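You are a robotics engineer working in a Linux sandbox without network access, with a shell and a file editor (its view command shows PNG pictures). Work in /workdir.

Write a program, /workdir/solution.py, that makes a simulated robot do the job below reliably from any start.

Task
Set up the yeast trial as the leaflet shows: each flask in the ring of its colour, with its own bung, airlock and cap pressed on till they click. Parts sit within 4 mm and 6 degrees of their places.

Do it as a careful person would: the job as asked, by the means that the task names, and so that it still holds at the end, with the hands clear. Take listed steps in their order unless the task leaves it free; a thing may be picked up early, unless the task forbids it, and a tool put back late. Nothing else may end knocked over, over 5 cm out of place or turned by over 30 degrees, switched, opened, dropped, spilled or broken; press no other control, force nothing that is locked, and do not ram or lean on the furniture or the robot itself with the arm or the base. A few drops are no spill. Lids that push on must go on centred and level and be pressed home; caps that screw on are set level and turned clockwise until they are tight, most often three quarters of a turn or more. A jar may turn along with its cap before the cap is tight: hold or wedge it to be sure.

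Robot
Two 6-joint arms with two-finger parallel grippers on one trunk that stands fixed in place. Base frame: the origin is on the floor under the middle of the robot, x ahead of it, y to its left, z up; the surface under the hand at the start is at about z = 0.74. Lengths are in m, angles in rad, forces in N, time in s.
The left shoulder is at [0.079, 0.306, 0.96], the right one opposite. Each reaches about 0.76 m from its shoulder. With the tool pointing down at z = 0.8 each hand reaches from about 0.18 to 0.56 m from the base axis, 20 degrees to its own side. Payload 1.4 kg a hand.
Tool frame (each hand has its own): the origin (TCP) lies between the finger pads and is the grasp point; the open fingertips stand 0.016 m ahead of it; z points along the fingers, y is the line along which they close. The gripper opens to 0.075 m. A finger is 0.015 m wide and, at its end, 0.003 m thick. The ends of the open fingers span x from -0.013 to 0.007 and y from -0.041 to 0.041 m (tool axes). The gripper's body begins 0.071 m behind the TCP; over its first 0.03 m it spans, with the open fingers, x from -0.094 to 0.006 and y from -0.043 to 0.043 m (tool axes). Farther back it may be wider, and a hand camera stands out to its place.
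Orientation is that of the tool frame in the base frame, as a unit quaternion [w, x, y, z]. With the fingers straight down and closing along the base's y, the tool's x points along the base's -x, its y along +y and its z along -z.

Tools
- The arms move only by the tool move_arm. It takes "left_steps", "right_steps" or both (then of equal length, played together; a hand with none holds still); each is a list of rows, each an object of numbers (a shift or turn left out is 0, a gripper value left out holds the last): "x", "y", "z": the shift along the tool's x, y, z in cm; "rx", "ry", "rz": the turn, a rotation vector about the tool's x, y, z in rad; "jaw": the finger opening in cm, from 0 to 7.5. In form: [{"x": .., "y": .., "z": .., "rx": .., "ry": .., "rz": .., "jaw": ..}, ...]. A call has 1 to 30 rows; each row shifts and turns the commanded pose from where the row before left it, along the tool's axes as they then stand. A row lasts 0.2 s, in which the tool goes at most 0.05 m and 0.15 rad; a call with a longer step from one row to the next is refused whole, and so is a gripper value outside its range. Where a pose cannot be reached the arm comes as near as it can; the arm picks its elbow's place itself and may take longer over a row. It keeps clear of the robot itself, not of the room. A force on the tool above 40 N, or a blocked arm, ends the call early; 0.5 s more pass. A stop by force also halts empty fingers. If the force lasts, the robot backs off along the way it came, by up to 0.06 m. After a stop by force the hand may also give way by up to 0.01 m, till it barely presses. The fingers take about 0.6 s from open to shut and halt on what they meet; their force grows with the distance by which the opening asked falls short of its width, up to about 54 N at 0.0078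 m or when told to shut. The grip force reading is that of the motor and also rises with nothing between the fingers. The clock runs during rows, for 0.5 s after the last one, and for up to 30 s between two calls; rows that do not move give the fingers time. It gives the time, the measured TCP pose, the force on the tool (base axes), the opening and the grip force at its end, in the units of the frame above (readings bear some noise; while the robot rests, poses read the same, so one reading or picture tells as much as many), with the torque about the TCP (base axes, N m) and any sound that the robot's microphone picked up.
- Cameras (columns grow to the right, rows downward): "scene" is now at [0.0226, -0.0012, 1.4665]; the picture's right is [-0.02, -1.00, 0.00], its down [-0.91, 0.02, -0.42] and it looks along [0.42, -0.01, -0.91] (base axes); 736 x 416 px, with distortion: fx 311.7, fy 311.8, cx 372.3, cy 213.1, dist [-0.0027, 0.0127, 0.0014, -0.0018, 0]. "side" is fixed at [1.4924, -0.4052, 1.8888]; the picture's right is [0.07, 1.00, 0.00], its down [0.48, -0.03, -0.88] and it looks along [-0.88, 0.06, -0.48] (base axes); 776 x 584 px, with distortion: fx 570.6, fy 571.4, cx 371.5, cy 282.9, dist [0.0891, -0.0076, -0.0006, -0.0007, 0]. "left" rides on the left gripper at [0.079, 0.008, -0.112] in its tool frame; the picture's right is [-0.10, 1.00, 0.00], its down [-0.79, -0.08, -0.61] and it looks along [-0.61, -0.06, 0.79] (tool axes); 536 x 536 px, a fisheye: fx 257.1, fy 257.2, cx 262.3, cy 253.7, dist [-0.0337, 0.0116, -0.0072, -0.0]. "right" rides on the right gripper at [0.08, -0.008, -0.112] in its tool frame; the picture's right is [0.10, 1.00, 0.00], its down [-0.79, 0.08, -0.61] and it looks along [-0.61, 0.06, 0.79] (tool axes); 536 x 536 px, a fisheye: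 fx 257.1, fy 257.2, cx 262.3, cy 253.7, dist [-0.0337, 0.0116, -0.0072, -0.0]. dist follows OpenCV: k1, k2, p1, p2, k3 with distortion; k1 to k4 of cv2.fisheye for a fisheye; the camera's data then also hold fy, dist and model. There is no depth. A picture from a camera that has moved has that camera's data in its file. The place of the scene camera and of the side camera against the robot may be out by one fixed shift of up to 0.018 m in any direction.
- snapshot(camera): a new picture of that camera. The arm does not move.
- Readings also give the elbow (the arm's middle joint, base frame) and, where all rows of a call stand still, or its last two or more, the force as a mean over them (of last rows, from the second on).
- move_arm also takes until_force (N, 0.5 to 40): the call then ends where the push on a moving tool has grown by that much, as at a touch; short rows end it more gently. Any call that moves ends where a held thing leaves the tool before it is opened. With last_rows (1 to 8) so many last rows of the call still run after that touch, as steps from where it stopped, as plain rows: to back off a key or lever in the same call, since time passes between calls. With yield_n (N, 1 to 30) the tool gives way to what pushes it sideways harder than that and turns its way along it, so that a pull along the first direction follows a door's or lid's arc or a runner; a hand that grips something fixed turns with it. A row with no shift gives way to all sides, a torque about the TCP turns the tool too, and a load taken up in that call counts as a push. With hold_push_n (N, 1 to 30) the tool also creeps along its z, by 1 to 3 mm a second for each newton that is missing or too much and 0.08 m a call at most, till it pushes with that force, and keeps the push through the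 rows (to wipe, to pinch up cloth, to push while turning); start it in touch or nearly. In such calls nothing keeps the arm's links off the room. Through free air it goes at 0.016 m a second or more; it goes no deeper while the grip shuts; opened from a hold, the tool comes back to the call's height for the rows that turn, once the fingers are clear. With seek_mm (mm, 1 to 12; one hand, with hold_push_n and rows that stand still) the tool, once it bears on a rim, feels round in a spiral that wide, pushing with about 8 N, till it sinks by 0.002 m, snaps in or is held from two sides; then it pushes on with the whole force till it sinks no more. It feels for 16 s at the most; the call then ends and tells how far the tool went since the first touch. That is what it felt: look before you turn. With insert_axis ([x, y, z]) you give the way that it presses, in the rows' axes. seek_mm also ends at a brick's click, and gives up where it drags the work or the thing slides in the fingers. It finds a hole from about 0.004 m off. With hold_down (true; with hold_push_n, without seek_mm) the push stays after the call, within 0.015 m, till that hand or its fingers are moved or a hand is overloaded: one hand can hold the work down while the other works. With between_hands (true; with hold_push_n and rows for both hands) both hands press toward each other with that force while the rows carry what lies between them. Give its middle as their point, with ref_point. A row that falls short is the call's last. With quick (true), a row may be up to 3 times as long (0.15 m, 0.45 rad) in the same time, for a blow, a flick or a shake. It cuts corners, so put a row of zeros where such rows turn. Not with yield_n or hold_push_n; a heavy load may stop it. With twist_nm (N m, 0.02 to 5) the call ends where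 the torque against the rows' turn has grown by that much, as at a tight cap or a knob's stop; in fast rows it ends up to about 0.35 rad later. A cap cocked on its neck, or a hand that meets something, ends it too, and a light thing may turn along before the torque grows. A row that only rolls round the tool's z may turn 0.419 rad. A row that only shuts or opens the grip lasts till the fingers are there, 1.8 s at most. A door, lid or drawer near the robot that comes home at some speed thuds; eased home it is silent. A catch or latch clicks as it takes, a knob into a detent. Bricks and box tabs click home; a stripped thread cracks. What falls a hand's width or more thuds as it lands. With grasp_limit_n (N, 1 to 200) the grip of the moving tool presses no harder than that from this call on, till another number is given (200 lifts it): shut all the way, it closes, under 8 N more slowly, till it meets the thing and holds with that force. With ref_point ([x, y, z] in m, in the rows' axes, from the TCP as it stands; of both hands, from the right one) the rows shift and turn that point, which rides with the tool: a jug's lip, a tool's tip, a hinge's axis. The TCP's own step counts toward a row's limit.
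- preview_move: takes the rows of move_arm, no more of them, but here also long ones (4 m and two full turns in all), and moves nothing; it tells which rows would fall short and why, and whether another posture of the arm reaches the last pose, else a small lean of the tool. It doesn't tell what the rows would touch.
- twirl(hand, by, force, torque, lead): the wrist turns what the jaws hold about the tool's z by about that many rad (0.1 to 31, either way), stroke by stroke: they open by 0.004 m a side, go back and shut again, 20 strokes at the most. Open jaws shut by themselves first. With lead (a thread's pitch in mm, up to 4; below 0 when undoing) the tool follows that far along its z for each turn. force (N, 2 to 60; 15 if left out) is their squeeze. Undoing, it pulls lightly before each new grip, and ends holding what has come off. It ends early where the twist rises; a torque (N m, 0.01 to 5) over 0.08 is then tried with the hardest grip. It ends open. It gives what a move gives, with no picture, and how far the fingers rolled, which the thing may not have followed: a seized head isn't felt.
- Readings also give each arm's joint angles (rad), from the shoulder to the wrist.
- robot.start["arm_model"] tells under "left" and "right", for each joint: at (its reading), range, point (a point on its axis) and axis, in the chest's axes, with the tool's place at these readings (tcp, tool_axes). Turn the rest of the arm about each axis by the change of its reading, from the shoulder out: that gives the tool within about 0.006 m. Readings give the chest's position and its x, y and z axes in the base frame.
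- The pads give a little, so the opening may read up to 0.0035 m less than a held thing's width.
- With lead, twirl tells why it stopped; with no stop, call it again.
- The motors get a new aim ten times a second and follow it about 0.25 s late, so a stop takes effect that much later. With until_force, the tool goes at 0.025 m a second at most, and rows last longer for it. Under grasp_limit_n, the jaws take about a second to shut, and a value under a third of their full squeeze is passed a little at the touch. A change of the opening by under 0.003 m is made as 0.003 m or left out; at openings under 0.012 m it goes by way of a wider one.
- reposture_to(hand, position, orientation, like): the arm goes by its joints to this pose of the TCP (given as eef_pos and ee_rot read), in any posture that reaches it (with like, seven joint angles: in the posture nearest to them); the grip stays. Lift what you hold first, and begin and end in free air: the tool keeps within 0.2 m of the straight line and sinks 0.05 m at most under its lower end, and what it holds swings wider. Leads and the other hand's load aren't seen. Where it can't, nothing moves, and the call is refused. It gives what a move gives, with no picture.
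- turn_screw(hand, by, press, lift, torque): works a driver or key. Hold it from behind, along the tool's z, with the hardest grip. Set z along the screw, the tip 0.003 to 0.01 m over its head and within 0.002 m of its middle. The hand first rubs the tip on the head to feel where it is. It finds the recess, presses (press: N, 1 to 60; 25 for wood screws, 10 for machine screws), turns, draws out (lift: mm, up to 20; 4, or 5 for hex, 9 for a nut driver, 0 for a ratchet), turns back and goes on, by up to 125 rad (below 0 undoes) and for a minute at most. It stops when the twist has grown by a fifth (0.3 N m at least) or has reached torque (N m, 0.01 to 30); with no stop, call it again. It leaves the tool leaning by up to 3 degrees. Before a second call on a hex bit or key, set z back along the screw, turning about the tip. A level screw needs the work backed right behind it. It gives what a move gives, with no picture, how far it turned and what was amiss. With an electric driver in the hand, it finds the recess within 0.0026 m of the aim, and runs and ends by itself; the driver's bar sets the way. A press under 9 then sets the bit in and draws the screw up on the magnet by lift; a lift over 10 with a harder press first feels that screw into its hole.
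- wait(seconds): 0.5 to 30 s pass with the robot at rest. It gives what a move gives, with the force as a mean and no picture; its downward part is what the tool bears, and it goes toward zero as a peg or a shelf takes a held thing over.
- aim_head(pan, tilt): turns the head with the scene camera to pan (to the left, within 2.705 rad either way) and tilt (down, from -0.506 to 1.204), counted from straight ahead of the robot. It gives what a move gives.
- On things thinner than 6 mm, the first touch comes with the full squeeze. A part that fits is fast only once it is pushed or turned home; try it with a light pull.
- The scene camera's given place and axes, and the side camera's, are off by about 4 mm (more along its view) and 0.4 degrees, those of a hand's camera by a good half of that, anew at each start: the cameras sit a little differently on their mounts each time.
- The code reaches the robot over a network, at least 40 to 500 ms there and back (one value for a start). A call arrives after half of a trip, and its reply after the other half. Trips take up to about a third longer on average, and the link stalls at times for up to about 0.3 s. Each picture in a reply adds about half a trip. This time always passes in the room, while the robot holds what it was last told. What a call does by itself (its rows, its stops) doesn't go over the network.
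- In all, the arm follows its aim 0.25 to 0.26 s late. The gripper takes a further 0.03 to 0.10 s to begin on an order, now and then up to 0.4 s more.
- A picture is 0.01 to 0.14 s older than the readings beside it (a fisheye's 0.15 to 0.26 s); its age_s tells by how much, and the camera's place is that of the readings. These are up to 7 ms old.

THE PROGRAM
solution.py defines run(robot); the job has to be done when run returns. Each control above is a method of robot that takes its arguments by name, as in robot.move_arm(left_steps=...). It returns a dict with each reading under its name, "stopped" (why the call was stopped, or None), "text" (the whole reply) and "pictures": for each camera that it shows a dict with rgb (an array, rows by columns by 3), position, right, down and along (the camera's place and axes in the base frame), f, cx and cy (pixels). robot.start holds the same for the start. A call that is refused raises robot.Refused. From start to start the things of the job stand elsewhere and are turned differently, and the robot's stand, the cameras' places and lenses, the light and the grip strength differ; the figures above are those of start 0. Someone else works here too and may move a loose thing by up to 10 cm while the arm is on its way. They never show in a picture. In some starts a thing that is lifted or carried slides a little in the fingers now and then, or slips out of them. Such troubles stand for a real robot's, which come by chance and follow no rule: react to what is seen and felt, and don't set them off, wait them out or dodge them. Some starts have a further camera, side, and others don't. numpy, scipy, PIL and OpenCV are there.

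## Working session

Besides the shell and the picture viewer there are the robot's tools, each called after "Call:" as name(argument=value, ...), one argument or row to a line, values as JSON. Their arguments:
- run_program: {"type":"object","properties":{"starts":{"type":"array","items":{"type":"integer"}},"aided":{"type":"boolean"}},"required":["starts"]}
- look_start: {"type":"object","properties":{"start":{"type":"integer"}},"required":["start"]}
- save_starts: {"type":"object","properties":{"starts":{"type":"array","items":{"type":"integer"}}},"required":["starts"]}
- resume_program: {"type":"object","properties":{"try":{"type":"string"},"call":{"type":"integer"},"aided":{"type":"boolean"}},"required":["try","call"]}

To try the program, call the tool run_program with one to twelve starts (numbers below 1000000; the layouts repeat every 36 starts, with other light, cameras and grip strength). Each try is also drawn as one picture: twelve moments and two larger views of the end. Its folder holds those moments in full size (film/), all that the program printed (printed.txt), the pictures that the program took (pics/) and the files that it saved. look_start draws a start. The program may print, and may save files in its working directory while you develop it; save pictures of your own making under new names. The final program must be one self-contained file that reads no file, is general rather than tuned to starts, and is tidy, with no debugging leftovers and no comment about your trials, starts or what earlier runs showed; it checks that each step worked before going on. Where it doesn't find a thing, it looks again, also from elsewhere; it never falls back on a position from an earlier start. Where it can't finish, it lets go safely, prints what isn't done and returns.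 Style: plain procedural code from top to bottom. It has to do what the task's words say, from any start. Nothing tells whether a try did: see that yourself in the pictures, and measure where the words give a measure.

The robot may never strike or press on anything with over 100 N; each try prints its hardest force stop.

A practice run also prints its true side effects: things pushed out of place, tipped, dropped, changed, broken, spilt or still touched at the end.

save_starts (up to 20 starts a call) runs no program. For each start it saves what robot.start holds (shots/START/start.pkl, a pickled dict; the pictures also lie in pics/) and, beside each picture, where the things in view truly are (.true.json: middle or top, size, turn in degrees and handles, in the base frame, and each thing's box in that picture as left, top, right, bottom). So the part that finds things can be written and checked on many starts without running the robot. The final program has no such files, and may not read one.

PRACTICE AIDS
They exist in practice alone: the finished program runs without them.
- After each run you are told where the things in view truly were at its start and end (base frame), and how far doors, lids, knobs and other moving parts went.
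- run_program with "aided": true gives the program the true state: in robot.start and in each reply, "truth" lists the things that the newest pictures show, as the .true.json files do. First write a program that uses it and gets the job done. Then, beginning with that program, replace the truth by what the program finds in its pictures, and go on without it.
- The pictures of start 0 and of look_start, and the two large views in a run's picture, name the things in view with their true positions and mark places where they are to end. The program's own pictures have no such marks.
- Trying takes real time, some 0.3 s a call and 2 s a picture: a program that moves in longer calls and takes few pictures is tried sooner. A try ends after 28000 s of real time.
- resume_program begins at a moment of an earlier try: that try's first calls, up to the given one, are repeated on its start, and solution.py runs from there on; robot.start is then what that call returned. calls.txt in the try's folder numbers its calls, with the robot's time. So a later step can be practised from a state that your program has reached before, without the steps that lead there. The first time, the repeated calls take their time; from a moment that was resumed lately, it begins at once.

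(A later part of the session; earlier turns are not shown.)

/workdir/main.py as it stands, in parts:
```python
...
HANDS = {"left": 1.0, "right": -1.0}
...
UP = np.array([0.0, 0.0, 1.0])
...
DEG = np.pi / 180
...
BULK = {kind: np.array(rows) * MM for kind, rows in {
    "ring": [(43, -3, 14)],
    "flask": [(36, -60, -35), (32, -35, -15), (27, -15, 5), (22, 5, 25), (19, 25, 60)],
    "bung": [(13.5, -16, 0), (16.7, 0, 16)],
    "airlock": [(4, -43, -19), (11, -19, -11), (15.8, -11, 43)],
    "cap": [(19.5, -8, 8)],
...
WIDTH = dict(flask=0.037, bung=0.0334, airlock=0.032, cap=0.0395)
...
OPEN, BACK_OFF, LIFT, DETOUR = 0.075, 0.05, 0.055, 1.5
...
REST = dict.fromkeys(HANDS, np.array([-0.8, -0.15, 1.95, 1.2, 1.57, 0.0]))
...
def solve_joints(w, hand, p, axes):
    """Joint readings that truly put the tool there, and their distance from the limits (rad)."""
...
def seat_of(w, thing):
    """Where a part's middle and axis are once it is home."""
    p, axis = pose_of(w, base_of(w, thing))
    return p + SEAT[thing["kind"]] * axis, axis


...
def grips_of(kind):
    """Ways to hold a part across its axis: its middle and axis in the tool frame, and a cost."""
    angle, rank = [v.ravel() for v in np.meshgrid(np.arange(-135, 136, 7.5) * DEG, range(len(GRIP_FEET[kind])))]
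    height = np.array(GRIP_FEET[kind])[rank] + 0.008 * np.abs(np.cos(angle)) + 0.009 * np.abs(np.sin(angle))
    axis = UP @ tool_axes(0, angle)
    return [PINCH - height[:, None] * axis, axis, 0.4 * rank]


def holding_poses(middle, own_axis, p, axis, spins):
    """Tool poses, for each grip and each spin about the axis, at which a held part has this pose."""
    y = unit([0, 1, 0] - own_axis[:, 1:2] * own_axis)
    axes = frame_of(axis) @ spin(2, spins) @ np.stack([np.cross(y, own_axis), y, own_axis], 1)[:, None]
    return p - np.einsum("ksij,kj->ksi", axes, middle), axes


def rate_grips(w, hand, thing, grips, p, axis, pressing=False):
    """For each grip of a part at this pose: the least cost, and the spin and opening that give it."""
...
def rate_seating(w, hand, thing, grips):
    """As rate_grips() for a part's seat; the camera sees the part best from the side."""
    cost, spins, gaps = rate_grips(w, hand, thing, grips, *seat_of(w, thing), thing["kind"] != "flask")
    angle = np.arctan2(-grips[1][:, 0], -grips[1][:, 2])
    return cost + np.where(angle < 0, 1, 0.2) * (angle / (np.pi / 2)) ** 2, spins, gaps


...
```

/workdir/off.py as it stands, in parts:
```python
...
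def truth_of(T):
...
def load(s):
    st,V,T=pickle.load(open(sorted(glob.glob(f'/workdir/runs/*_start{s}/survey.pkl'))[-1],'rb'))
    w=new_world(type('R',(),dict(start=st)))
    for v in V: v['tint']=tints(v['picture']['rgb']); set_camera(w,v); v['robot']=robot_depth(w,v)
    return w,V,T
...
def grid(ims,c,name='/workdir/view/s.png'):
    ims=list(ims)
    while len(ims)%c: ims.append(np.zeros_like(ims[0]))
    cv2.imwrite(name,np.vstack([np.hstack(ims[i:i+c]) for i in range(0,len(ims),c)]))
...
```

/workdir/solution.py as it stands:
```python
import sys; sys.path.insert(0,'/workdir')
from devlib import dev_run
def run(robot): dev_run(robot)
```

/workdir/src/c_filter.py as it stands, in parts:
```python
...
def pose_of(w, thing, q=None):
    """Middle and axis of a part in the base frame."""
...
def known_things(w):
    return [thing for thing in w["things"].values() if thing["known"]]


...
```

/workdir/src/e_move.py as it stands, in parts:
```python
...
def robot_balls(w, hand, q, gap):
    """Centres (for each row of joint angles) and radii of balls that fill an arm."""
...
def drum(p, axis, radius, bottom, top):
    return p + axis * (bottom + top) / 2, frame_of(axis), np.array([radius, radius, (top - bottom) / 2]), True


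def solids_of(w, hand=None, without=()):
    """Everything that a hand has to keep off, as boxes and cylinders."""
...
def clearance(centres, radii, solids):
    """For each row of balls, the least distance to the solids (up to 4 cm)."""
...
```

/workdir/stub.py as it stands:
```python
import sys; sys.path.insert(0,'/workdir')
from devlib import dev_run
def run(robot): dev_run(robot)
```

```bash
cd /workdir; ./build.sh; cp main.py solution.py; cat devlib.py; cat sm.py seg.py; cat t4.py; cat off.py
```

```text
"dev wrapper: logs calls, truth and views; checkpoints"
import sys,pickle,os,time,traceback; sys.path.insert(0,'/workdir')
import numpy as np, main
from main import *
from off import truth_of,KIND
np.set_printoptions(precision=2,suppress=True,linewidth=200)
LOG=open('log.txt','a',buffering=1)
CALLS=open('c.txt','a',buffering=1)
def log(*a): print(*a,file=LOG)
class Rob:
    def __init__(s,robot,n=0): s.r=robot; s.start=robot.start; s.Refused=robot.Refused; s.n=n; s.truth={}; s.calls=[]; s.w=None
    def moved(s,r):
        for t in r['truth']:
            if t['name'] in KIND or t['name'] in('flask carrier','parts board'):
                old=s.truth.setdefault(t['name'],[]); c=np.array(t['centre']); d=min([np.linalg.norm((c-o)[:2]) for o in old],default=0)
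                held=s.w and any(x['hand'] and KIND.get(t['name'])==x['kind'] and np.linalg.norm(pose_of(s.w,x)[0]-c)<.03 for x in s.w['things'].values())
                if d>.006 and s.n>40 and not held: log(f"MOVED#{s.n} {t['name']} {d*1000:.0f}mm {t['centre']} tilt {t['tilt']}")
                if d>.002 or not old: old.append(c)
    def __getattr__(s,name):
        def f(**kw):
            r=getattr(s.r,name)(**kw); s.n+=1
            ex=[l[:260] for l in r['text'].split('\n') if l.strip() and not l.startswith(('time','left_','right_','chest','head','left joints','right joints','elbow','stops so far'))]
            if name!='snapshot' and (ex or r.get('stopped')): log(f'  #{s.n} {name}',ex)
            if r.get('truth'): s.last=r['truth']; s.moved(r)
            if name in('move_arm','wait'): print(s.n,name,{k:len(v) if 'steps' in k else v for k,v in kw.items()},r['time'],*[f"{h[0]} {r[h+'_eef_pos']} g{r[h+'_opening']} f{r[h+'_finger_force']} F{r[h+'_wrist_force']}" for h in HANDS if name=='wait' or h+'_steps' in kw],ex,file=CALLS)
            s.calls.append((s.n,name,kw,{k:v for k,v in r.items() if k not in('pictures','truth')},None if s.w is None else {h:s.w['aim'][h].copy() for h in HANDS}))
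            return r
        return f
def tr(w,thing):
    "truth entry nearest to the estimate"
    T=[t for t in getattr(w['robot'],'last',[]) if KIND.get(t['name'])==thing['kind']]; p=pose_of(w,thing)[0]
    return min(T,key=lambda t:np.linalg.norm(t['centre']-p),default=None)
def save(w,tag):
    r=w['robot']; pickle.dump((w|dict(robot=None),r.n),open(f'ck_{tag}.pkl','wb')); log('CK',tag)
def restore(robot,path):
    w,n=pickle.load(open('/workdir/runs/'+path,'rb')); w['robot']=Rob(robot,n); w['robot'].w=w; return w
FULL=True
_observe=main.observe
def overlay(w,view,tag=''):
    im=cv2.resize(np.ascontiguousarray(view['picture']['rgb'][:,:,::-1]),None,fx=2,fy=2,interpolation=cv2.INTER_CUBIC); sc=scene_of(w,view)
    for k,(n,a) in view.get('fits',{}).items():
        e=find_edges(view,sc[k],sc.values(),2) if k in sc else None
        if e:
            for u,o,g in zip(e['pixels'],e['offset'],e['found']): cv2.circle(im,tuple((u*2+.5).round().astype(int).tolist()),1,(0,255,0) if g and abs(o)<1.2 else (255,0,255) if g else (0,0,0),-1)
    cv2.putText(im,tag,(5,30),0,1,(255,255,255),2); return im
_look=main.look; _tv=main.take_view; _ob=main.observe; LAST={}
def take_view(w,hand):
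    LAST['v']=_tv(w,hand); return LAST['v']
main.take_view=take_view
def ts(w,t):
    x=tr(w,t); return x and (x['centre'],x['tilt'])
def rel(w,t): return np.r_[(pose_of(w,t)[0]-seat_of(w,t)[0])*1000,(pose_of(w,t)[1]-seat_of(w,t)[1])[:2]/DEG].round(1)
def look(w,hand,*wanted):
    old=[stored_pose(w,t) for t in wanted]
    try: return _look(w,hand,*wanted)
    finally:
        v=LAST['v']; n=w['robot'].n
        if 'fits' in v:
            pickle.dump(({k:x for k,x in v.items() if k in('hand','q','gap','fits')}|dict(picture={k:x for k,x in v['picture'].items() if k!='rgb'},truth=getattr(w['robot'],'last',None),wanted=[(t['kind'],t['colour']) for t in wanted]),cv2.imencode('.png',v['picture']['rgb'])[1],w|dict(robot=None,cov=w['cov'].astype(np.float32))),open(f'v{n:03d}.pkl','wb'))
            sh=' '.join(f"[{np.linalg.norm(stored_pose(w,t)[0]-o[0])*1000:.1f}mm {np.linalg.norm(stored_pose(w,t)[1]-o[1])/DEG:.1f}d]" for t,o in zip(wanted,old))
            log(f'  look#{n} {hand[0]}',' '.join(f"{k[0][0]}{k[1][0]}{c}/{a:.2f}" for k,(c,a) in v['fits'].items() if c>=25 and a<.3 or any(w['things'][k] is t for t in wanted)),sh,ts(w,wanted[0]) if wanted else '')
main.look=look
def force(w,h):
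    r=w['reply']; return np.array(r.get(h+'_mean force',r[h+'_wrist_force']))
def wrap(name,before=None,after=None):
    f=getattr(main,name)
    def g(w,*a,**k):
        if before: before(w,*a,**k)
        r=f(w,*a,**k)
        if after: after(w,r,*a,**k)
        return r
    setattr(main,name,g)
def gam(a): return np.degrees(np.arctan2(-a[0],-a[2]))
def nm(t): return t['colour']+' '+t['kind']
def b_co(w,m):
    save(w,str(w['robot'].n)); t=m['thing']; log(f"== {nm(t)} {m['hand']} gam {gam(m['grip'][1][0]):.0f} cost {m['cost']:.1f} gap {m['gap']*1000:.0f}",'PARK' if m['goal'] else '','PRESSONLY' if t['placed'] else '',f"t={w['reply']['time']}")
wrap('carry_out',b_co,lambda w,r,m:log('  done',m['thing']['home'],rel(w,m['thing']) if not m['goal'] else '',ts(w,m['thing'])))
wrap('grasp',None,lambda w,r,m:log('  grasped',w['gap'][m['hand']],w['reply'][m['hand']+'_finger_force'],((stored_pose(w,m['thing'])[0]-m['grip'][0][0])*1000).round(1)))
wrap('lower',lambda w,t,p,a:log('  lower from',rel(w,t)),lambda w,r,t,p,a:log(f'  lowered {r*1000:.1f}',rel(w,t)))
def a_press(w,r,t):
    C=[c for c in w['robot'].calls[LAST['n']:]]; h=t['hand']; log('  pressed',r,'Fmax',max(c[3][h+'_wrist_force'][2] for c in C),'calls',len(C),'gap',w['gap'][h],rel(w,t))
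def b_press(w,t):
    LAST['n']=len(w['robot'].calls); log('  give',round(give(w,t['hand'],w['q'][t['hand']],pose_of(w,t)[0])*1000,1))
wrap('press',b_press,a_press)
wrap('watch',None,lambda w,r,*a:r or log('  NO WATCH'))
wrap('search',lambda w:log('SEARCH',w['robot'].n,[nm(t) for t in w['things'].values() if t['doubted'] or not t['known']]),lambda w,r:log('  missing',[nm(t) for t in w['things'].values() if not t['known']]))
_tour=main.tour
def tour(w,stops):
    V=_tour(w,stops); pickle.dump(([({k:x for k,x in v.items() if k in('hand','q','gap')}|dict(picture={k:x for k,x in v['picture'].items() if k!='rgb'}),cv2.imencode('.png',v['picture']['rgb'])[1]) for v in V],w|dict(robot=None),w['robot'].start),open(f"tour{w['robot'].n:03d}.pkl",'wb')); return V
main.tour=tour
wrap('survey',None,lambda w,r:log('surveyed; missing',[nm(t) for t in w['things'].values() if not t['known']]))
main.print=lambda *a:log('PRINT',*a)
def dev_run(robot,ck=None):
    try:
        if ck:
            w=restore(robot,ck); nw=main.new_world; main.new_world=lambda r:w; main.survey=lambda w:None; main.run(w['robot'])
        else:
            r=Rob(robot); nw=main.new_world
            def new_world(rob): rob.w=nw(rob); return rob.w
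            main.new_world=new_world; main.run(r)
    except Exception: log(traceback.format_exc()); print('CRASH')
"summary of a batch: python sm.py 020 [-v]"
import sys,glob,re
for d in sorted(glob.glob(f'/workdir/runs/{sys.argv[1]}_start*'),key=lambda d:int(d.split('start')[1])):
    L=open(d+'/log.txt').read().split('\n'); out=[]; cur=''; n=0
    for l in L:
        if l.startswith('CK'): n=l[3:]
        elif l.startswith('=='):
            p=l.split(); out.append(f" {p[1][0]}{p[2][0]}{p[3][0].upper()}"+('~' if 'PARK' in l else '')+('!' if 'PRESSONLY' in l else ''))
        elif l.startswith('PRINT'): out.append(f" <@{n} {l[6:].replace('Trying again: ','')}>")
        elif l.startswith('SEARCH'): out.append(' S'+l[7:].replace("'",''))
        elif 'missing' in l and '[]' not in l: out.append(' MISS'+l.split('missing')[1].replace("'",''))
        elif l.startswith('  #'):
            k=l.split()[0]
            for key,tag in (('left the tool','SLIP'),('thud','thud'),('blocked','BLOCK'),('short by','SHORT'),('force','FORCE')):
                if key in l: out.append(f' {tag}{k}')
        elif l.startswith('MOVED'): out.append(' '+' '.join(l.split('[')[0].split()[:1]+l.split('[')[0].split()[-2:]))
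        elif l.startswith('Traceback'): out.append(' CRASH '+' | '.join(x.strip() for x in L[-6:]))
        elif 'NO WATCH' in l: out.append('(nw)')
    s=''.join(out); s=re.sub(r'(<@\d+ [^>]*>)( \1)+',r'\1*',s)
    print(d.split('start')[1]+':',s[:int(sys.argv[2]) if len(sys.argv)>2 else 900])
"log lines around a call: python seg.py run n [before after] [c]"
import sys,re
run,n=sys.argv[1],int(sys.argv[2]); b,a=(int(sys.argv[3]),int(sys.argv[4])) if len(sys.argv)>4 else (12,8)
if sys.argv[-1]=='c':
    for l in open(f'/workdir/runs/{run}/c.txt'):
        if n-b<=int(l.split()[0])<=n+a and ' wait ' not in l: print(l.strip().replace('move_arm ','').replace("_steps'",'')[:210])
else:
    cur=0
    for l in open(f'/workdir/runs/{run}/log.txt'):
        m=re.search(r'(?:#|CK )(\d+)',l); cur=int(m[1]) if m else cur
        if n-b<=cur<=n+a: print(l.rstrip()[:230])
from off import *
def gam(m): a=m['grip'][1][0]; return np.degrees(np.arctan2(-a[0],-a[2]))
for s in map(int,sys.argv[1:]):
    w,V,T=loadcal(s); t0=time.time(); out=f'{s}'
    for h in HANDS: w['q'][h]=REST[h]
    for k in ORDER:
        out+=' |'
        for t in sorted([w['things'][k,c] for c in COLOURS],key=lambda t:-seat_of(w,t)[0][0]):
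            out+=' '
            for n in range(3):
                m=plan_move(w,t)
                if not np.isfinite(m['cost']): out+='NONE'; break
                out+=f"{m['hand'][0].upper()}{gam(m):.0f}({m['cost']:.1f})"
                if m['goal'] is None: break
                set_thing(w,t,*m['goal'],.001,.01)
            set_thing(w,t,*seat_of(w,t),.001,.01); t['placed']=True
    print(out,f'{time.time()-t0:.0f}s',flush=True)
import pickle,sys,glob,time; sys.path.insert(0,'/workdir')
from main import *
import main
np.set_printoptions(precision=3,suppress=True,linewidth=200)
KIND={'trial flask':'flask','bored bung':'bung','airlock':'airlock','dust cap':'cap'}
def truth_of(T):
    T=max([t for t in T if t],key=lambda T:sum(t['name'] in KIND or t['name']=='flask carrier' for t in T)); out={}; cnt={}
    for t in T:
        if t['name'] in KIND:
            k=KIND[t['name']]; out[k,COLOURS[cnt.get(k,0)]]=t; cnt[k]=cnt.get(k,0)+1
        if t['name']=='flask carrier':
            y=np.radians(t['yaw'])
            for i,c in enumerate(COLOURS): out['ring',c]=dict(centre=np.array(t['centre'])+(i-1)*.0914*np.array([np.cos(y),np.sin(y),0]),tilt=0,yaw=t['yaw'])
    return out
def load(s):
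    st,V,T=pickle.load(open(sorted(glob.glob(f'/workdir/runs/*_start{s}/survey.pkl'))[-1],'rb'))
    w=new_world(type('R',(),dict(start=st)))
    for v in V: v['tint']=tints(v['picture']['rgb']); set_camera(w,v); v['robot']=robot_depth(w,v)
    return w,V,T
def align(w,tr):
    "rigid xy map from my frame to truth, by the known things"
    K=[k for k in tr if w['things'][k]['known'] and k[0]!='ring'] or [k for k in tr if k[0]=='ring']
    A=np.array([pose_of(w,w['things'][k])[0][:2] for k in K]); B=np.array([tr[k]['centre'][:2] for k in K]); wt=np.ones(len(K))
    for _ in range(6):
        a,b=np.average(A,0,wt),np.average(B,0,wt); H=((A-a).T*wt)@(B-b); th=np.arctan2(H[0,1]-H[1,0],H[0,0]+H[1,1]); R=spin(2,th)
        e=np.linalg.norm((A-a)@R[:2,:2].T+b-B,axis=1); wt=1/(1+(e/.004)**2)
    return lambda p:(p-np.r_[a,0])@R.T+np.r_[b,0],np.degrees(th),(b-a)*1000
def crop(w,v,item,half=40,k=3,reach=2,tint=False):
    kind,colour,p,frame=item; c=pixels_of(v,(p+frame[:,2]*(.04 if kind=='flask' else 0))[None])[0]
    M=np.array([[k,0,k*(half-c[0])],[0,k,k*(half-c[1])]]); src=v['picture']['rgb'][:,:,::-1]
    if tint: src=np.dstack([v['tint'][colour]*255]*3).astype(np.uint8)
    im=cv2.warpAffine(np.ascontiguousarray(src),M,(2*half*k,)*2,flags=cv2.INTER_CUBIC); e=find_edges(v,item,scene_of(w,v).values(),reach)
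    if e:
        for u,o,g in zip(e['pixels'],e['offset'],e['found']): cv2.circle(im,tuple((M@np.r_[u,1]).round().astype(int).tolist()),1,(0,255,0) if g and abs(o)<1.2 else (255,0,255) if g else (0,0,0),-1)
        cv2.putText(im,f"{agreement(e):.2f}",(2,14),0,.5,(255,255,255),2)
    return im
def near(V,p,n=5):
    V=[v for v in V if sample(v['robot'],pixels_of(v,p[None]),cv2.INTER_NEAREST)[0]>.9*np.linalg.norm(p-v['eye'])]
    return sorted(V,key=lambda v:np.linalg.norm(p-v['eye']))[:n]
def loadcal(s):
    w,V,T=load(s); w=pickle.load(open(f'/tmp/w{s}.pkl','rb'))
    for v in V: set_camera(w,v)
    return w,V,T
def mosaic(V,P,pw=2):
    tot=0;W=0
    for v in V:
        (im,),wt=flatten(v,[v['picture']['rgb'].astype(np.float32)],P); tot=tot+im*wt[...,None]**pw; W=W+wt**pw
    return tot/(W[...,None]+1e-6)
def lv(run,n):
    "a logged look: (world after it, view)"
    v,png,w=pickle.load(open(f'/workdir/runs/{run}/v{n:03d}.pkl','rb')); v['picture']['rgb']=cv2.imdecode(png,1); v['tint']=tints(v['picture']['rgb']); set_camera(w,v); v['robot']=robot_depth(w,v); return w,v
def zoom(w,v,key,half=55,k=5,dz=None):
    it=scene_of(w,v)[key]; kind,colour,p,frame=it; c=pixels_of(v,(p+frame[:,2]*(dz if dz is not None else .04 if kind=='flask' else 0))[None])[0]
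    M=np.array([[k,0,k*(half-c[0])],[0,k,k*(half-c[1])]]); src=(255*(v['picture']['rgb'][:,:,::-1]/255.)**.7).astype(np.uint8)
    im=cv2.warpAffine(np.ascontiguousarray(src),M,(int(2*half*k),)*2,flags=cv2.INTER_CUBIC); e=find_edges(v,it,scene_of(w,v).values(),2)
    if e:
        for u,o,g in zip(e['pixels'],e['offset'],e['found']): cv2.circle(im,tuple((M@np.r_[u,1]).round().astype(int).tolist()),2,(0,255,0) if g and abs(o)<.5 else ((255,0,255) if o>0 else (255,255,0)) if g else (0,0,0),-1)
    return im
def grid(ims,c,name='/workdir/view/s.png'):
    ims=list(ims)
    while len(ims)%c: ims.append(np.zeros_like(ims[0]))
    cv2.imwrite(name,np.vstack([np.hstack(ims[i:i+c]) for i in range(0,len(ims),c)]))
def ltour(run,n):
    "a logged tour: (world before its views were used, views)"
    L,w,st=pickle.load(open(f'/workdir/runs/{run}/tour{n:03d}.pkl','rb')); V=[]
    for v,png in L: v['picture']['rgb']=cv2.imdecode(png,1); v['tint']=tints(v['picture']['rgb']); set_camera(w,v); v['robot']=robot_depth(w,v); V.append(v)
    return w,V
```

Call:
run_program(
  starts=[18,19],
)

```text
start 18: the program ran to its end; ended at 1537 s after 884 calls; force stops 0; side effects: none; picture: runs/022_start18/film.png
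truly, at the start (base frame, m): flask carrier middle [0.478, 0.043, 0.755], turned -153.0 degrees; trial flask middle [0.571, 0.52, 0.809], turned -14.0 degrees; trial flask middle [0.469, 0.419, 0.809], turned -13.0 degrees; trial flask middle [0.471, 0.516, 0.809], turned -94.0 degrees; bored bung middle [0.568, 0.439, 0.765], turned -58.0 degrees; airlock middle [0.519, -0.288, 0.765], turned 128.0 degrees; dust cap middle [0.616, -0.215, 0.757], turned 72.0 degrees; bored bung middle [0.29, 0.507, 0.755], turned -75.0 degrees; airlock middle [0.509, -0.178, 0.765], turned 167.0 degrees; dust cap middle [0.376, -0.135, 0.757], turned -157.0 degrees; bored bung middle [0.613, 0.348, 0.765], turned -61.0 degrees; airlock middle [0.376, -0.517, 0.756], turned -99.0 degrees; dust cap middle [0.405, -0.266, 0.757], turned -180.0 degrees; parts board middle [0.486, 0.433, 0.746], turned -94.0 degrees; parts board middle [0.497, -0.239, 0.759], turned -91.0 degrees
truly, at the end (base frame, m): flask carrier middle [0.478, 0.044, 0.755], turned -153.0 degrees; trial flask middle [0.561, 0.084, 0.814], turned -65.0 degrees; trial flask middle [0.48, 0.039, 0.814], turned -83.0 degrees; trial flask middle [0.398, -0.002, 0.814], turned -173.0 degrees; bored bung middle [0.561, 0.084, 0.872], turned -139.0 degrees; airlock middle [0.561, 0.084, 0.907], turned 113.0 degrees; dust cap middle [0.561, 0.084, 0.946], turned -7.0 degrees; bored bung middle [0.48, 0.039, 0.872], turned 8.0 degrees; airlock middle [0.48, 0.039, 0.907], turned -146.0 degrees; dust cap middle [0.48, 0.039, 0.946], turned -114.0 degrees; bored bung middle [0.398, -0.001, 0.872], turned -51.0 degrees; airlock middle [0.398, -0.001, 0.907], turned 15.0 degrees; dust cap middle [0.398, -0.001, 0.946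], turned 160.0 degrees; parts board middle [0.486, 0.433, 0.746], turned -94.0 degrees; filter sheet middle [0.525, -0.687, 0.81], turned -90.0 degrees; parts board middle [0.497, -0.239, 0.759], turned -91.0 degrees
Trying again: the red bung did not click
Trying again: the red bung did not click
Trying again: the red bung did not click
Trying again: the blue bung did not click
All three flasks are set up.

start 19: the program ran to its end; ended at 824 s after 475 calls; force stops 0; side effects: none; picture: runs/022_start19/film.png
truly, at the start (base frame, m): flask carrier middle [0.472, -0.062, 0.755], turned -2.0 degrees; trial flask middle [0.585, 0.304, 0.809], turned 128.0 degrees; trial flask middle [0.533, 0.146, 0.809], turned 3.0 degrees; trial flask middle [0.482, 0.265, 0.809], turned 4.0 degrees; bored bung middle [0.302, 0.102, 0.755], turned -107.0 degrees; airlock middle [0.363, -0.478, 0.765], turned -48.0 degrees; dust cap middle [0.354, -0.439, 0.757], turned -48.0 degrees; bored bung middle [0.355, 0.335, 0.765], turned -29.0 degrees; airlock middle [0.389, -0.315, 0.765], turned -80.0 degrees; dust cap middle [0.612, -0.503, 0.757], turned -86.0 degrees; bored bung middle [0.362, 0.259, 0.765], turned 157.0 degrees; airlock middle [0.51, -0.311, 0.765], turned -100.0 degrees; dust cap middle [0.468, -0.513, 0.757], turned 160.0 degrees; parts board middle [0.488, -0.406, 0.759], turned -96.0 degrees; parts board middle [0.498, 0.24, 0.746], turned -89.0 degrees
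truly, at the end (base frame, m): flask carrier middle [0.473, -0.062, 0.755], turned -3.0 degrees; trial flask middle [0.381, -0.053, 0.814], turned 99.0 degrees; trial flask middle [0.474, -0.058, 0.814], turned -26.0 degrees; trial flask middle [0.565, -0.062, 0.814], turned -66.0 degrees; bored bung middle [0.381, -0.053, 0.872], turned 116.0 degrees; airlock middle [0.363, -0.478, 0.765], turned -48.0 degrees; dust cap middle [0.354, -0.439, 0.757], turned -48.0 degrees; bored bung middle [0.474, -0.058, 0.872], turned -122.0 degrees; airlock middle [0.474, -0.058, 0.907], turned 13.0 degrees; dust cap middle [0.612, -0.503, 0.757], turned -86.0 degrees; bored bung middle [0.565, -0.062, 0.872], turned 87.0 degrees; airlock middle [0.595, -0.145, 0.756], turned -75.0 degrees; dust cap middle [0.468, -0.513, 0.757], turned 160.0 degrees; parts board middle [0.488, -0.406, 0.759], turned -96.0 degrees; parts board middle [0.498, 0.24, 0.746], turned -89.0 degrees
Trying again: the blue airlock was not carried all the way
Trying again: no airlock can be taken
Trying again: no airlock can be taken
Trying again: no airlock can be taken
Trying again: no airlock can be taken
Trying again: no airlock can be taken
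Trying again: no airlock can be taken
Trying again: no airlock can be taken
Trying again: no airlock can be taken
Trying again: no airlock can be taken
Trying again: no airlock can be taken
Trying again: no airlock can be taken
Trying again: no airlock can be taken
Trying again: no airlock can be taken
Trying again: no airlock can be taken
Stopped: too many tries
Not done: red airlock, blue airlock, red cap, yellow cap, blue cap
```

```bash
cd /workdir; cp stub.py solution.py
ls shots | head -50 | tr '\n' ' '; ls shots/0; python - <<'E'
import json
T=json.load(open('/workdir/shots/19/000_scene.true.json')) if 0 else None
import glob
f=glob.glob('/workdir/shots/19/**/*.true.json',recursive=True); print(f)
T=json.load(open(f[0])); 
for t in (T if isinstance(T,list) else T['things']): print(t)
E
python sm.py 021 400 | grep -E '^(0|1|4|9):'
```

```text
0 1 10 11 12 13 14 15 16 17 18 19 2 20 21 22 23 24 25 26 27 28 29 3 30 31 32 33 34 35 4 5 6 7 8 9 pics
start.pkl
['/workdir/shots/19/pics/000_side.true.json', '/workdir/shots/19/pics/000_scene.true.json', '/workdir/shots/19/pics/000_right.true.json', '/workdir/shots/19/pics/000_left.true.json']
{'name': 'flask carrier', 'centre': [0.472, -0.062, 0.755], 'size': [0.28, 0.11, 0.03], 'yaw': -2.0, 'tilt': 0, 'foot_top_z': [0.74, 0.77], 'box': [515, 100, 539, 110]}
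{'name': 'trial flask', 'centre': [0.585, 0.304, 0.809], 'size': [0.072, 0.072, 0.12], 'yaw': 128.0, 'tilt': 0, 'foot_top_z': [0.749, 0.869], 'box': [485, 76, 494, 94]}
{'name': 'trial flask', 'centre': [0.533, 0.146, 0.809], 'size': [0.072, 0.072, 0.12], 'yaw': 3.0, 'tilt': 0, 'foot_top_z': [0.749, 0.869], 'box': [495, 82, 505, 99]}
{'name': 'trial flask', 'centre': [0.482, 0.265, 0.809], 'size': [0.072, 0.072, 0.12], 'yaw': 4.0, 'tilt': 0, 'foot_top_z': [0.749, 0.869], 'box': [478, 78, 488, 98]}
{'name': 'bored bung', 'centre': [0.302, 0.102, 0.755], 'size': [0.034, 0.032, 0.032], 'yaw': -107.0, 'tilt': 75, 'foot_top_z': [0.729, 0.782]}
{'name': 'airlock', 'centre': [0.363, -0.478, 0.765], 'size': [0.032, 0.032, 0.086], 'yaw': -48.0, 'tilt': 90, 'foot_top_z': [0.747, 0.783], 'box': [558, 118, 563, 126]}
{'name': 'dust cap', 'centre': [0.354, -0.439, 0.757], 'size': [0.04, 0.04, 0.016], 'yaw': -48.0, 'tilt': 0, 'foot_top_z': [0.749, 0.765], 'box': [552, 120, 558, 125]}
{'name': 'bored bung', 'centre': [0.355, 0.335, 0.765], 'size': [0.034, 0.032, 0.032], 'yaw': -29.0, 'tilt': 0, 'foot_top_z': [0.749, 0.781]}
{'name': 'airlock', 'centre': [0.389, -0.315, 0.765], 'size': [0.032, 0.032, 0.086], 'yaw': -80.0, 'tilt': 91, 'foot_top_z': [0.742, 0.788], 'box': [539, 111, 548, 118]}
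{'name': 'dust cap', 'centre': [0.612, -0.503, 0.757], 'size': [0.04, 0.04, 0.016], 'yaw': -86.0, 'tilt': 0, 'foot_top_z': [0.749, 0.765], 'box': [584, 114, 590, 119]}
{'name': 'bored bung', 'centre': [0.362, 0.259, 0.765], 'size': [0.034, 0.032, 0.032], 'yaw': 157.0, 'tilt': 0, 'foot_top_z': [0.749, 0.781]}
{'name': 'airlock', 'centre': [0.51, -0.311, 0.765], 'size': [0.032, 0.032, 0.086], 'yaw': -100.0, 'tilt': 90, 'foot_top_z': [0.746, 0.784], 'box': [547, 109, 559, 116]}
{'name': 'dust cap', 'centre': [0.468, -0.513, 0.757], 'size': [0.04, 0.04, 0.016], 'yaw': 160.0, 'tilt': 0, 'foot_top_z': [0.749, 0.765], 'box': [572, 119, 579, 124]}
{'name': 'parts board', 'centre': [0.488, -0.406, 0.759], 'size': [0.27, 0.32, 0.039], 'yaw': -96.0, 'tilt': 0, 'foot_top_z': [0.74, 0.779], 'box': [537, 108, 596, 130]}
{'name': 'parts board', 'centre': [0.498, 0.24, 0.746], 'size': [0.27, 0.32, 0.013], 'yaw': -89.0, 'tilt': 0, 'foot_top_z': [0.74, 0.753], 'box': [469, 90, 510, 103]}
0:  bfL MOVED#58 flask 298mm yfL MOVED#103 flask 87mm rfL MOVED#147 flask 95mm ybL MOVED#194 bung 342mm rbL MOVED#243 bung 95mm <@224 the red bung did not click> S279 [blue bung] rbL! <@289 no bung can be taken>* <@289 Stopped: too many tries> <@289 Not done: blue bung, red airlock, yellow airlock, blue airlock, red cap, yellow cap, blue cap>
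1:  rfL MOVED#57 flask 242mm yfL MOVED#102 flask 87mm bfL MOVED#146 flask 93mm rbL MOVED#191 bung 215mm ybL MOVED#249 bung 90mm MOVED#252 bung 6mm bbL MOVED#304 bung 89mm raR MOVED#357 airlock 223mm raL! yaR~ MOVED#437 airlock 245mm yaL MOVED#465 airlock 94mm <@446 no airlock can be taken>* <@446 Stopped: too many tries> <@446 Not done: blue airlock, red cap, yellow cap, blue cap>
4:  rfL MOVED#61 flask 241mm yfL MOVED#115 flask 88mm bfL MOVED#161 flask 87mm rbL MOVED#207 bung 305mm rbL! ybL MOVED#287 bung 91mm bbL MOVED#338 bung 89mm raR~ MOVED#396 airlock 288mm raL MOVED#431 airlock 261mm baR MOVED#490 airlock 160mm yaR~ yaL MOVED#578 airlock 88mm ycL MOVED#630 cap 319mm bcR MOVED#686 cap 85mm <@663 no cap can be taken>* <@663 Stopped: too many tries> <@663 Not done: red cap
9:  rfL MOVED#57 flask 261mm yfL MOVED#173 flask 92mm bfL MOVED#240 flask 89mm rbR MOVED#308 bung 327mm ybR MOVED#361 bung 87mm bbR MOVED#415 bung 92mm raR MOVED#470 airlock 137mm S508 [yellow airlock, blue airlock] yaR MOVED#541 airlock 93mm <@519 no airlock can be taken>* <@519 Stopped: too many tries> <@519 Not done: blue airlock, red cap, yellow cap, blue cap>
```

```bash
cd /workdir; cat > plan.py <<'E'
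"dev: top-view drawing of a world, and last world of a run"
from off import *
import os,re
def lastw(run):
    f=sorted(glob.glob(f'/workdir/runs/{run}/v*.pkl'),key=lambda f:int(re.findall(r'v(\d+)',f)[-1]))[-1]
    w=pickle.load(open(f,'rb'))[2]
    for h in HANDS: w['q'][h]=REST[h]; w['gap'][h]=OPEN
    return w
def draw(w,centre,half=.2,px=420,extra=()):
    im=np.full((px,px,3),255,np.uint8); k=px/2/half
    f=lambda p:np.stack([px/2-(p[...,1]-centre[1])*k,px/2-(p[...,0]-centre[0])*k],-1).astype(np.int32)
    def solid(s,col):
        m,F,h,rd=s
        if rd: a=np.linspace(0,6.29,24); P=np.vstack([np.c_[h[0]*np.cos(a),h[0]*np.sin(a),np.full(24,z)] for z in(-h[2],h[2])])
        else: P=np.array(list(itertools.product((-1,1),repeat=3)))*h
        cv2.polylines(im,[cv2.convexHull(f(m+P@F.T))],True,col,1)
    for s in solids_of(w,None,known_things(w)): solid(s,(120,120,120))
    for t in known_things(w):
        for row in BULK[t['kind']]: solid(drum(*pose_of(w,t),*row),dict(red=(0,0,255),yellow=(0,170,190),blue=(255,0,0))[t['colour']])
    for c,r in extra: cv2.circle(im,tuple(f(c).tolist()),int(r*k),(0,160,0),1)
    return im
E
cat > t9.py <<'E'
from plan import *
ims=[]
for run,key in (('021_start0',('bung','blue')),('021_start1',('airlock','blue')),('021_start4',('cap','red')),('021_start9',('airlock','blue'))):
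    w=lastw(run); t=w['things'][key]; p,a=pose_of(w,t); print(run,key,p,a)
    ims.append(draw(w,p))
    grips=grips_of(t['kind'])
    for hand in HANDS:
        lying=abs(a[2])<.7; rolls=np.array([0,-10,10,-20,20,-30,30])*DEG
        spins=np.r_[rolls,rolls+np.pi] if lying else np.arange(0,360,10)*DEG
        tool,axes=holding_poses(*grips[:2],p,a,spins)
        shifts=[0*tool,-0.02*axes[...,2],-BACK_OFF*axes[...,2],0*tool+.02*UP,0*tool+LIFT*UP]
        J,M=solve_joints(w,hand,tool+np.array(shifts),axes)
        down=axes[...,2,2]<.2
        print(' ',hand,'best margin by shift',[round(M[i][down].max(),2) for i in range(5)],'all',round(M.min(0)[down].max(),2),'n usable',((M.min(0)>.04)&down).sum(), 'n>0 at grip',((M[0]>0)&down).sum())
        ok=(M[0]>0)&down
        if ok.any():
            c,r=robot_balls(w,hand,J[0][ok],WIDTH[t['kind']]+.008)
            S=solids_of(w,None,[t]); R=np.array([clearance(c,r,[s]) for s in S]); best=np.argsort(-R.min(0))[:4]
            for b in best:
                g,s=np.argwhere(ok)[b]; i=R[:,b].argmin()
                print('    gam',round(np.degrees(np.arctan2(-grips[1][g][0],-grips[1][g][2]))),'spin',round(spins[s]/DEG),'room',round(R[i,b]*1000,1),'vs',S[i][0],'M',M[:,g,s].round(2),'z',axes[g,s][:,2].round(2))
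grid(ims,4)
E
OPENBLAS_NUM_THREADS=1 python t9.py
```

```text
021_start0 ('bung', 'blue') [0.191 0.327 0.753] [-0.958 -0.277 -0.079]
  left best margin by shift [np.float64(0.71), np.float64(0.7), np.float64(0.65), np.float64(0.67), np.float64(0.62)] all 0.6 n usable 66 n>0 at grip 93
    gam -112 spin 180 room 0.9 vs [0.06 0.3  0.92] M [0.52 0.55 0.62 0.53 0.56] z [-0.3  -0.09 -0.95]
    gam -120 spin 180 room 0.4 vs [0.65 0.   0.62] M [0.64 0.68 0.6  0.64 0.6 ] z [-0.41 -0.12 -0.9 ]
    gam -128 spin 180 room -1.9 vs [0.236 0.322 0.736] M [0.69 0.61 0.48 0.63 0.5 ] z [-0.52 -0.15 -0.84]
    gam -112 spin 190 room -2.5 vs [0.65 0.   0.62] M [0.52 0.56 0.62 0.53 0.56] z [-0.25 -0.24 -0.94]
  right best margin by shift [np.float64(0.8), np.float64(0.84), np.float64(0.95), np.float64(0.8), np.float64(0.79)] all 0.79 n usable 32 n>0 at grip 39
    gam -83 spin 150 room -31.8 vs [-0.118  0.     0.812] M [0.26 0.41 0.57 0.24 0.18] z [ 0.05  0.53 -0.85]
    gam -75 spin 150 room -45.5 vs [-0.118  0.     0.812] M [0.49 0.62 0.76 0.49 0.45] z [ 0.18  0.55 -0.81]
    gam 75 spin -30 room -50.4 vs [-0.118  0.     0.812] M [0.06 0.06 0.07 0.06 0.06] z [ 0.18  0.55 -0.81]
    gam -52 spin 160 room -52.6 vs [-0.118  0.     0.812] M [0.49 0.59 0.71 0.49 0.45] z [ 0.56  0.45 -0.7 ]
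021_start1 ('airlock', 'blue') [ 0.661 -0.085  0.756] [ 0.071  0.995 -0.071]
  left best margin by shift [np.float64(-0.17), np.float64(0.22), np.float64(0.46), np.float64(-0.17), np.float64(-0.04)] all -0.17 n usable 0 n>0 at grip 0
  right best margin by shift [np.float64(0.61), np.float64(0.71), np.float64(0.8), np.float64(0.61), np.float64(0.59)] all 0.59 n usable 22 n>0 at grip 25
    gam 135 spin -20 room -2.6 vs [0.65 0.   0.62] M [0.16 0.32 0.47 0.15 0.06] z [ 0.29  0.64 -0.71]
    gam -97 spin 150 room -3.0 vs [0.65 0.   0.62] M [0.15 0.15 0.14 0.15 0.15] z [ 0.5   0.03 -0.87]
    gam -90 spin 150 room -3.1 vs [0.65 0.   0.62] M [0.11 0.1  0.08 0.11 0.11] z [ 0.49 -0.1  -0.86]
    gam 135 spin -20 room -3.6 vs [0.65 0.   0.62] M [ 0.04  0.25  0.42  0.02 -0.16] z [ 0.29  0.64 -0.71]
021_start4 ('cap', 'red') [ 0.654 -0.219  0.756] [-0.002 -0.003  1.   ]
  left best margin by shift [np.float64(-0.18), np.float64(-0.18), np.float64(0.39), np.float64(-0.18), np.float64(-0.18)] all -0.18 n usable 0 n>0 at grip 0
  right best margin by shift [np.float64(1.12), np.float64(1.19), np.float64(1.21), np.float64(1.17), np.float64(1.15)] all 1.12 n usable 206 n>0 at grip 247
    gam 53 spin 60 room 6.4 vs [ 0.53  -0.204  0.734] M [0.51 0.5  0.48 0.51 0.51] z [ 0.4   0.69 -0.61]
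    gam 53 spin 70 room 6.4 vs [ 0.53  -0.204  0.734] M [0.22 0.25 0.26 0.2  0.11] z [ 0.27  0.75 -0.61]
    gam 45 spin 50 room 6.4 vs [ 0.53  -0.204  0.734] M [0.67 0.71 0.69 0.66 0.61] z [ 0.46  0.54 -0.7 ]
    gam 45 spin 60 room 6.4 vs [ 0.53  -0.204  0.734] M [0.45 0.5  0.56 0.43 0.36] z [ 0.36  0.61 -0.7 ]
021_start9 ('airlock', 'blue') [ 0.602 -0.426  0.769] [-0.933  0.359 -0.015]
  left best margin by shift [np.float64(-0.16), np.float64(-0.16), np.float64(-0.16), np.float64(-0.16), np.float64(-0.16)] all -0.16 n usable 0 n>0 at grip 0
  right best margin by shift [np.float64(1.25), np.float64(1.25), np.float64(1.25), np.float64(1.23), np.float64(1.24)] all 1.19 n usable 118 n>0 at grip 131
    gam -45 spin 150 room -2.7 vs [ 0.6   -0.392  0.764] M [0.92 0.91 0.89 0.92 0.92] z [ 0.8   0.07 -0.6 ]
    gam -52 spin 150 room -2.8 vs [ 0.6   -0.392  0.764] M [0.87 0.86 0.84 0.87 0.87] z [ 0.72  0.15 -0.68]
    gam -60 spin 150 room -3.0 vs [ 0.6   -0.392  0.764] M [0.82 0.81 0.8  0.82 0.82] z [ 0.63  0.22 -0.74]
    gam -68 spin 150 room -3.3 vs [ 0.6   -0.392  0.764] M [0.79 0.78 0.77 0.79 0.79] z [ 0.53  0.29 -0.79]
```

View /workdir/view/s.png

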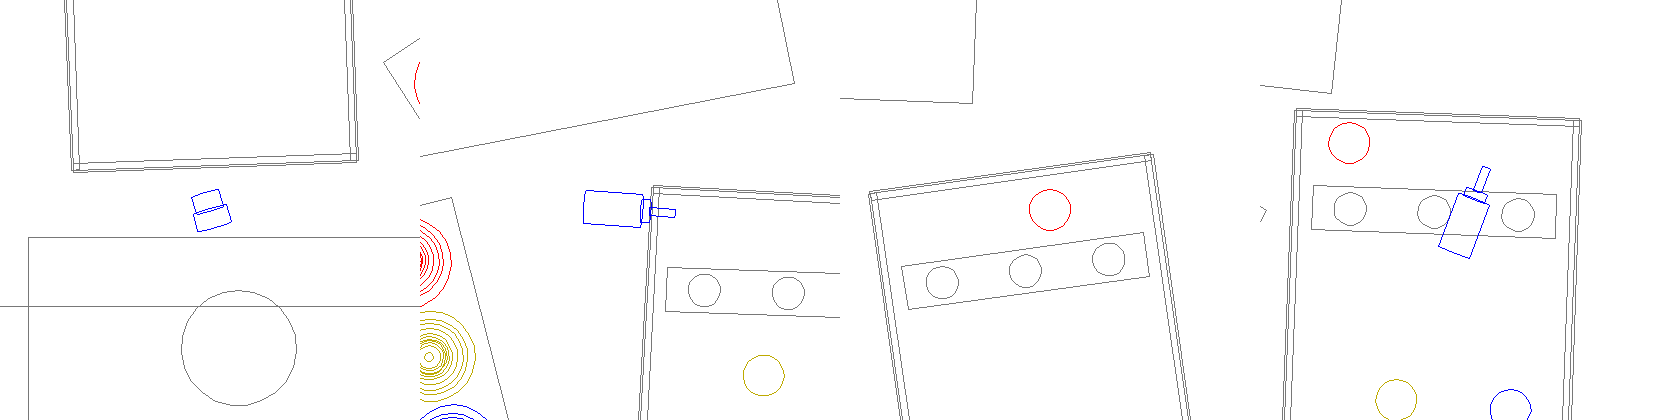

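```bash
cd /workdir; OPENBLAS_NUM_THREADS=1 python - <<'E'
from plan import *
import json
def T_of(s): return max([json.load(open(f)) for f in glob.glob(f'/workdir/shots/{s}/pics/*.true.json')],key=len)
print({t['name'] for s in range(36) for t in T_of(s)})
for s in (1,9,0,13):
    f=sorted(glob.glob(f'runs/021_start{s}/ck_*.pkl'),key=lambda f:int(f.split('ck_')[1][:-4]))[0]
    w=pickle.load(open(f,'rb'))[0]; T=T_of(s); tr=truth_of([T])
    for k,t in tr.items():
        if t['tilt']>20: a=pose_of(w,w['things'][k])[1]; print(s,k,t['yaw'],t['tilt'],round(np.degrees(np.arctan2(a[1],a[0]))-t['yaw'])%360,round(np.degrees(np.arccos(a[2]))))
    print([ (t['name'],t['centre'],t['yaw'],t['size']) for t in T if 'board' in t['name'] or 'leaf' in t['name']])
    print([(p,np.degrees(np.arctan2(F[1,0],F[0,0])).round()) for p,F in w['boards']],w['sockets'][1],w['blocks'][9][0],w['blocks'][9][1][:,1])
E
```

```text
Traceback (most recent call last):
  File "<stdin>", line 4, in <module>
TypeError: string indices must be integers, not 'str'
```

```bash
cd /workdir; cat >> plan.py <<'E'
import json
def T_of(s):
    out=[]
    for f in sorted(glob.glob(f'/workdir/shots/{s}/pics/*.true.json')):
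        T=json.load(open(f)); T=T if isinstance(T,list) else T['things']; out.append(T)
    return max(out,key=len)
def firstw(run):
    f=sorted(glob.glob(f'/workdir/runs/{run}/ck_*.pkl'),key=lambda f:int(f.split('ck_')[1][:-4]))[0]
    return pickle.load(open(f,'rb'))[0]
E
OPENBLAS_NUM_THREADS=1 python - <<'E'
from plan import *
print({t['name'] for s in range(36) for t in T_of(s)})
for s in (1,9,0,13):
    w=firstw(f'021_start{s}'); T=T_of(s); tr=truth_of([T])
    for k,t in tr.items():
        if t['tilt']>20: a=pose_of(w,w['things'][k])[1]; print(s,k,t['yaw'],t['tilt'],round(np.degrees(np.arctan2(a[1],a[0]))-t['yaw'])%360,round(np.degrees(np.arccos(a[2]))))
    print([ (t['name'],t['centre'],t['yaw'],t['size']) for t in T if 'board' in t['name'] or 'leaf' in t['name']])
    print([(p,np.degrees(np.arctan2(F[1,0],F[0,0])).round()) for p,F in w['boards']],w['sockets'][1],w['blocks'][10][0],w['blocks'][10][1][:,1])
E
```

```text
{'rose wine taster', 'flask carrier', 'filter sheet', 'white wine taster', 'leaflet', 'parts board', 'bored bung', 'trial flask', 'airlock', 'dust cap'}
1 ('airlock', 'red') -36.0 91 87 93
1 ('airlock', 'yellow') -26.0 91 85 94
1 ('airlock', 'blue') -3.0 92 87 96
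[('parts board', [0.524, -0.229, 0.759], -93.0, [0.27, 0.32, 0.039]), ('parts board', [0.504, 0.412, 0.746], -92.0, [0.27, 0.32, 0.013])]
[(array([ 0.516, -0.234,  0.   ]), np.float64(-3.0)), (array([0.494, 0.41 , 0.   ]), np.float64(-3.0))] [ 0.582 -0.236  0.779] [ 0.868 -0.001  0.84 ] [-0.191  0.982  0.   ]
9 ('airlock', 'red') -44.0 90 297 90
9 ('airlock', 'yellow') -92.0 90 75 92
9 ('airlock', 'blue') 156.0 90 2 90
[('parts board', [0.544, -0.384, 0.759], -92.0, [0.27, 0.32, 0.039]), ('parts board', [0.53, 0.194, 0.746], -81.0, [0.27, 0.32, 0.013])]
[(array([ 0.532, -0.39 ,  0.   ]), np.float64(-2.0)), (array([0.524, 0.192, 0.   ]), np.float64(8.0))] [ 0.6   -0.392  0.779] [ 0.865 -0.089  0.84 ] [0.105 0.995 0.   ]
0 ('airlock', 'red') -73.0 90 81 91
0 ('airlock', 'yellow') -78.0 90 9 90
0 ('bung', 'blue') 138.0 75 60 97
0 ('airlock', 'blue') 37.0 95 0 97
[('parts board', [0.374, -0.307, 0.759], -94.0, [0.27, 0.32, 0.039]), ('parts board', [0.391, 0.324, 0.746], -87.0, [0.27, 0.32, 0.013])]
[(array([0.394, 0.328, 0.   ]), np.float64(2.0)), (array([ 0.374, -0.302,  0.   ]), np.float64(-4.0))] [ 0.438 -0.308  0.779] [0.704 0.132 0.84 ] [-0.017  1.     0.   ]
13 ('airlock', 'red') -49.0 91 90 93
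13 ('airlock', 'yellow') 58.0 91 87 92
13 ('airlock', 'blue') 41.0 90 90 91
[('parts board', [0.438, 0.35, 0.746], -93.0, [0.27, 0.32, 0.013]), ('parts board', [0.425, -0.229, 0.759], -93.0, [0.27, 0.32, 0.039])]
[(array([ 0.42 , -0.224,  0.   ]), np.float64(-2.0)), (array([0.43 , 0.354, 0.   ]), np.float64(-3.0))] [ 0.486 -0.228  0.779] [0.754 0.078 0.84 ] [0. 1. 0.]
```

```bash
cd /workdir; cat > t10.py <<'E'
from plan import *
w=lastw('021_start4'); t=w['things']['cap','red']; grips=grips_of('cap')
for h in HANDS:
    tk=rate_grips(w,h,t,grips,*pose_of(w,t))[0]; st=rate_seating(w,h,t,grips)[0]
    g=np.degrees(np.arctan2(-grips[1][:,0],-grips[1][:,2])).round()
    print(h,'take',[(int(a),round(c,1)) for a,c in zip(g,tk) if np.isfinite(c)]); print(h,'seat',[(int(a),round(c,1)) for a,c in zip(g,st) if np.isfinite(c)])
print(seat_of(w,t),pose_of(w,t))
p,a=pose_of(w,t); hand='right'; spins=np.arange(0,360,10)*DEG
tool,axes=holding_poses(*grips[:2],p,a,spins)
shifts=[0*tool,-0.02*axes[...,2],-BACK_OFF*axes[...,2],0*tool+.02*UP,0*tool+LIFT*UP]
J,M=solve_joints(w,hand,tool+np.array(shifts),axes); ok=(M.min(0)>.04)&(axes[...,2,2]<.2); S=solids_of(w,None,[t])
R=[]
for i in range(5):
    c,r=robot_balls(w,hand,J[i][ok],WIDTH['cap']+.008); r=r+np.minimum(0.35*(r-r.min()),.008); R.append([clearance(c,r,[s]) for s in S])
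R=np.array(R); 
for b in np.argsort(-R.min((0,1)))[:6]:
    i,j=np.unravel_index(R[:,:,b].argmin(),R.shape[:2]); gg,s=np.argwhere(ok)[b]; print(g[gg],s*10,R[i,j,b]*1000,i,S[j][0],S[j][2])
E
OPENBLAS_NUM_THREADS=1 python t10.py
```

```text
left take []
left seat [(53, np.float64(1.6)), (60, np.float64(1.5)), (68, np.float64(1.2)), (75, np.float64(1.3)), (82, np.float64(2.2)), (90, np.float64(2.5)), (98, np.float64(2.6)), (53, np.float64(1.6)), (60, np.float64(1.5)), (68, np.float64(1.2)), (75, np.float64(1.3)), (82, np.float64(2.2)), (90, np.float64(2.5)), (98, np.float64(2.6))]
right take [(30, np.float64(0.3)), (38, np.float64(0.3)), (45, np.float64(0.3)), (53, np.float64(1.6)), (30, np.float64(0.3)), (38, np.float64(0.3)), (45, np.float64(0.3)), (53, np.float64(1.3))]
right seat [(75, np.float64(2.4)), (82, np.float64(2.2)), (90, np.float64(1.9)), (98, np.float64(1.9)), (75, np.float64(2.3)), (82, np.float64(2.2)), (90, np.float64(1.9)), (98, np.float64(2.0))]
(array([0.657, 0.109, 0.945]), array([0.003, 0.001, 1.   ])) (array([ 0.654, -0.219,  0.756]), array([-0.002, -0.003,  1.   ]))
53.0 70 6.413215146525355 0 [ 0.53  -0.204  0.734] [0.16  0.135 0.015]
45.0 50 6.398548565617592 0 [ 0.53  -0.204  0.734] [0.16  0.135 0.015]
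45.0 60 6.39155829528635 0 [ 0.53  -0.204  0.734] [0.16  0.135 0.015]
45.0 10 6.334239649554354 0 [ 0.53  -0.204  0.734] [0.16  0.135 0.015]
45.0 0 6.3230678439298655 0 [ 0.53  -0.204  0.734] [0.16  0.135 0.015]
38.0 50 6.3172693486573746 0 [ 0.53  -0.204  0.734] [0.16  0.135 0.015]
```

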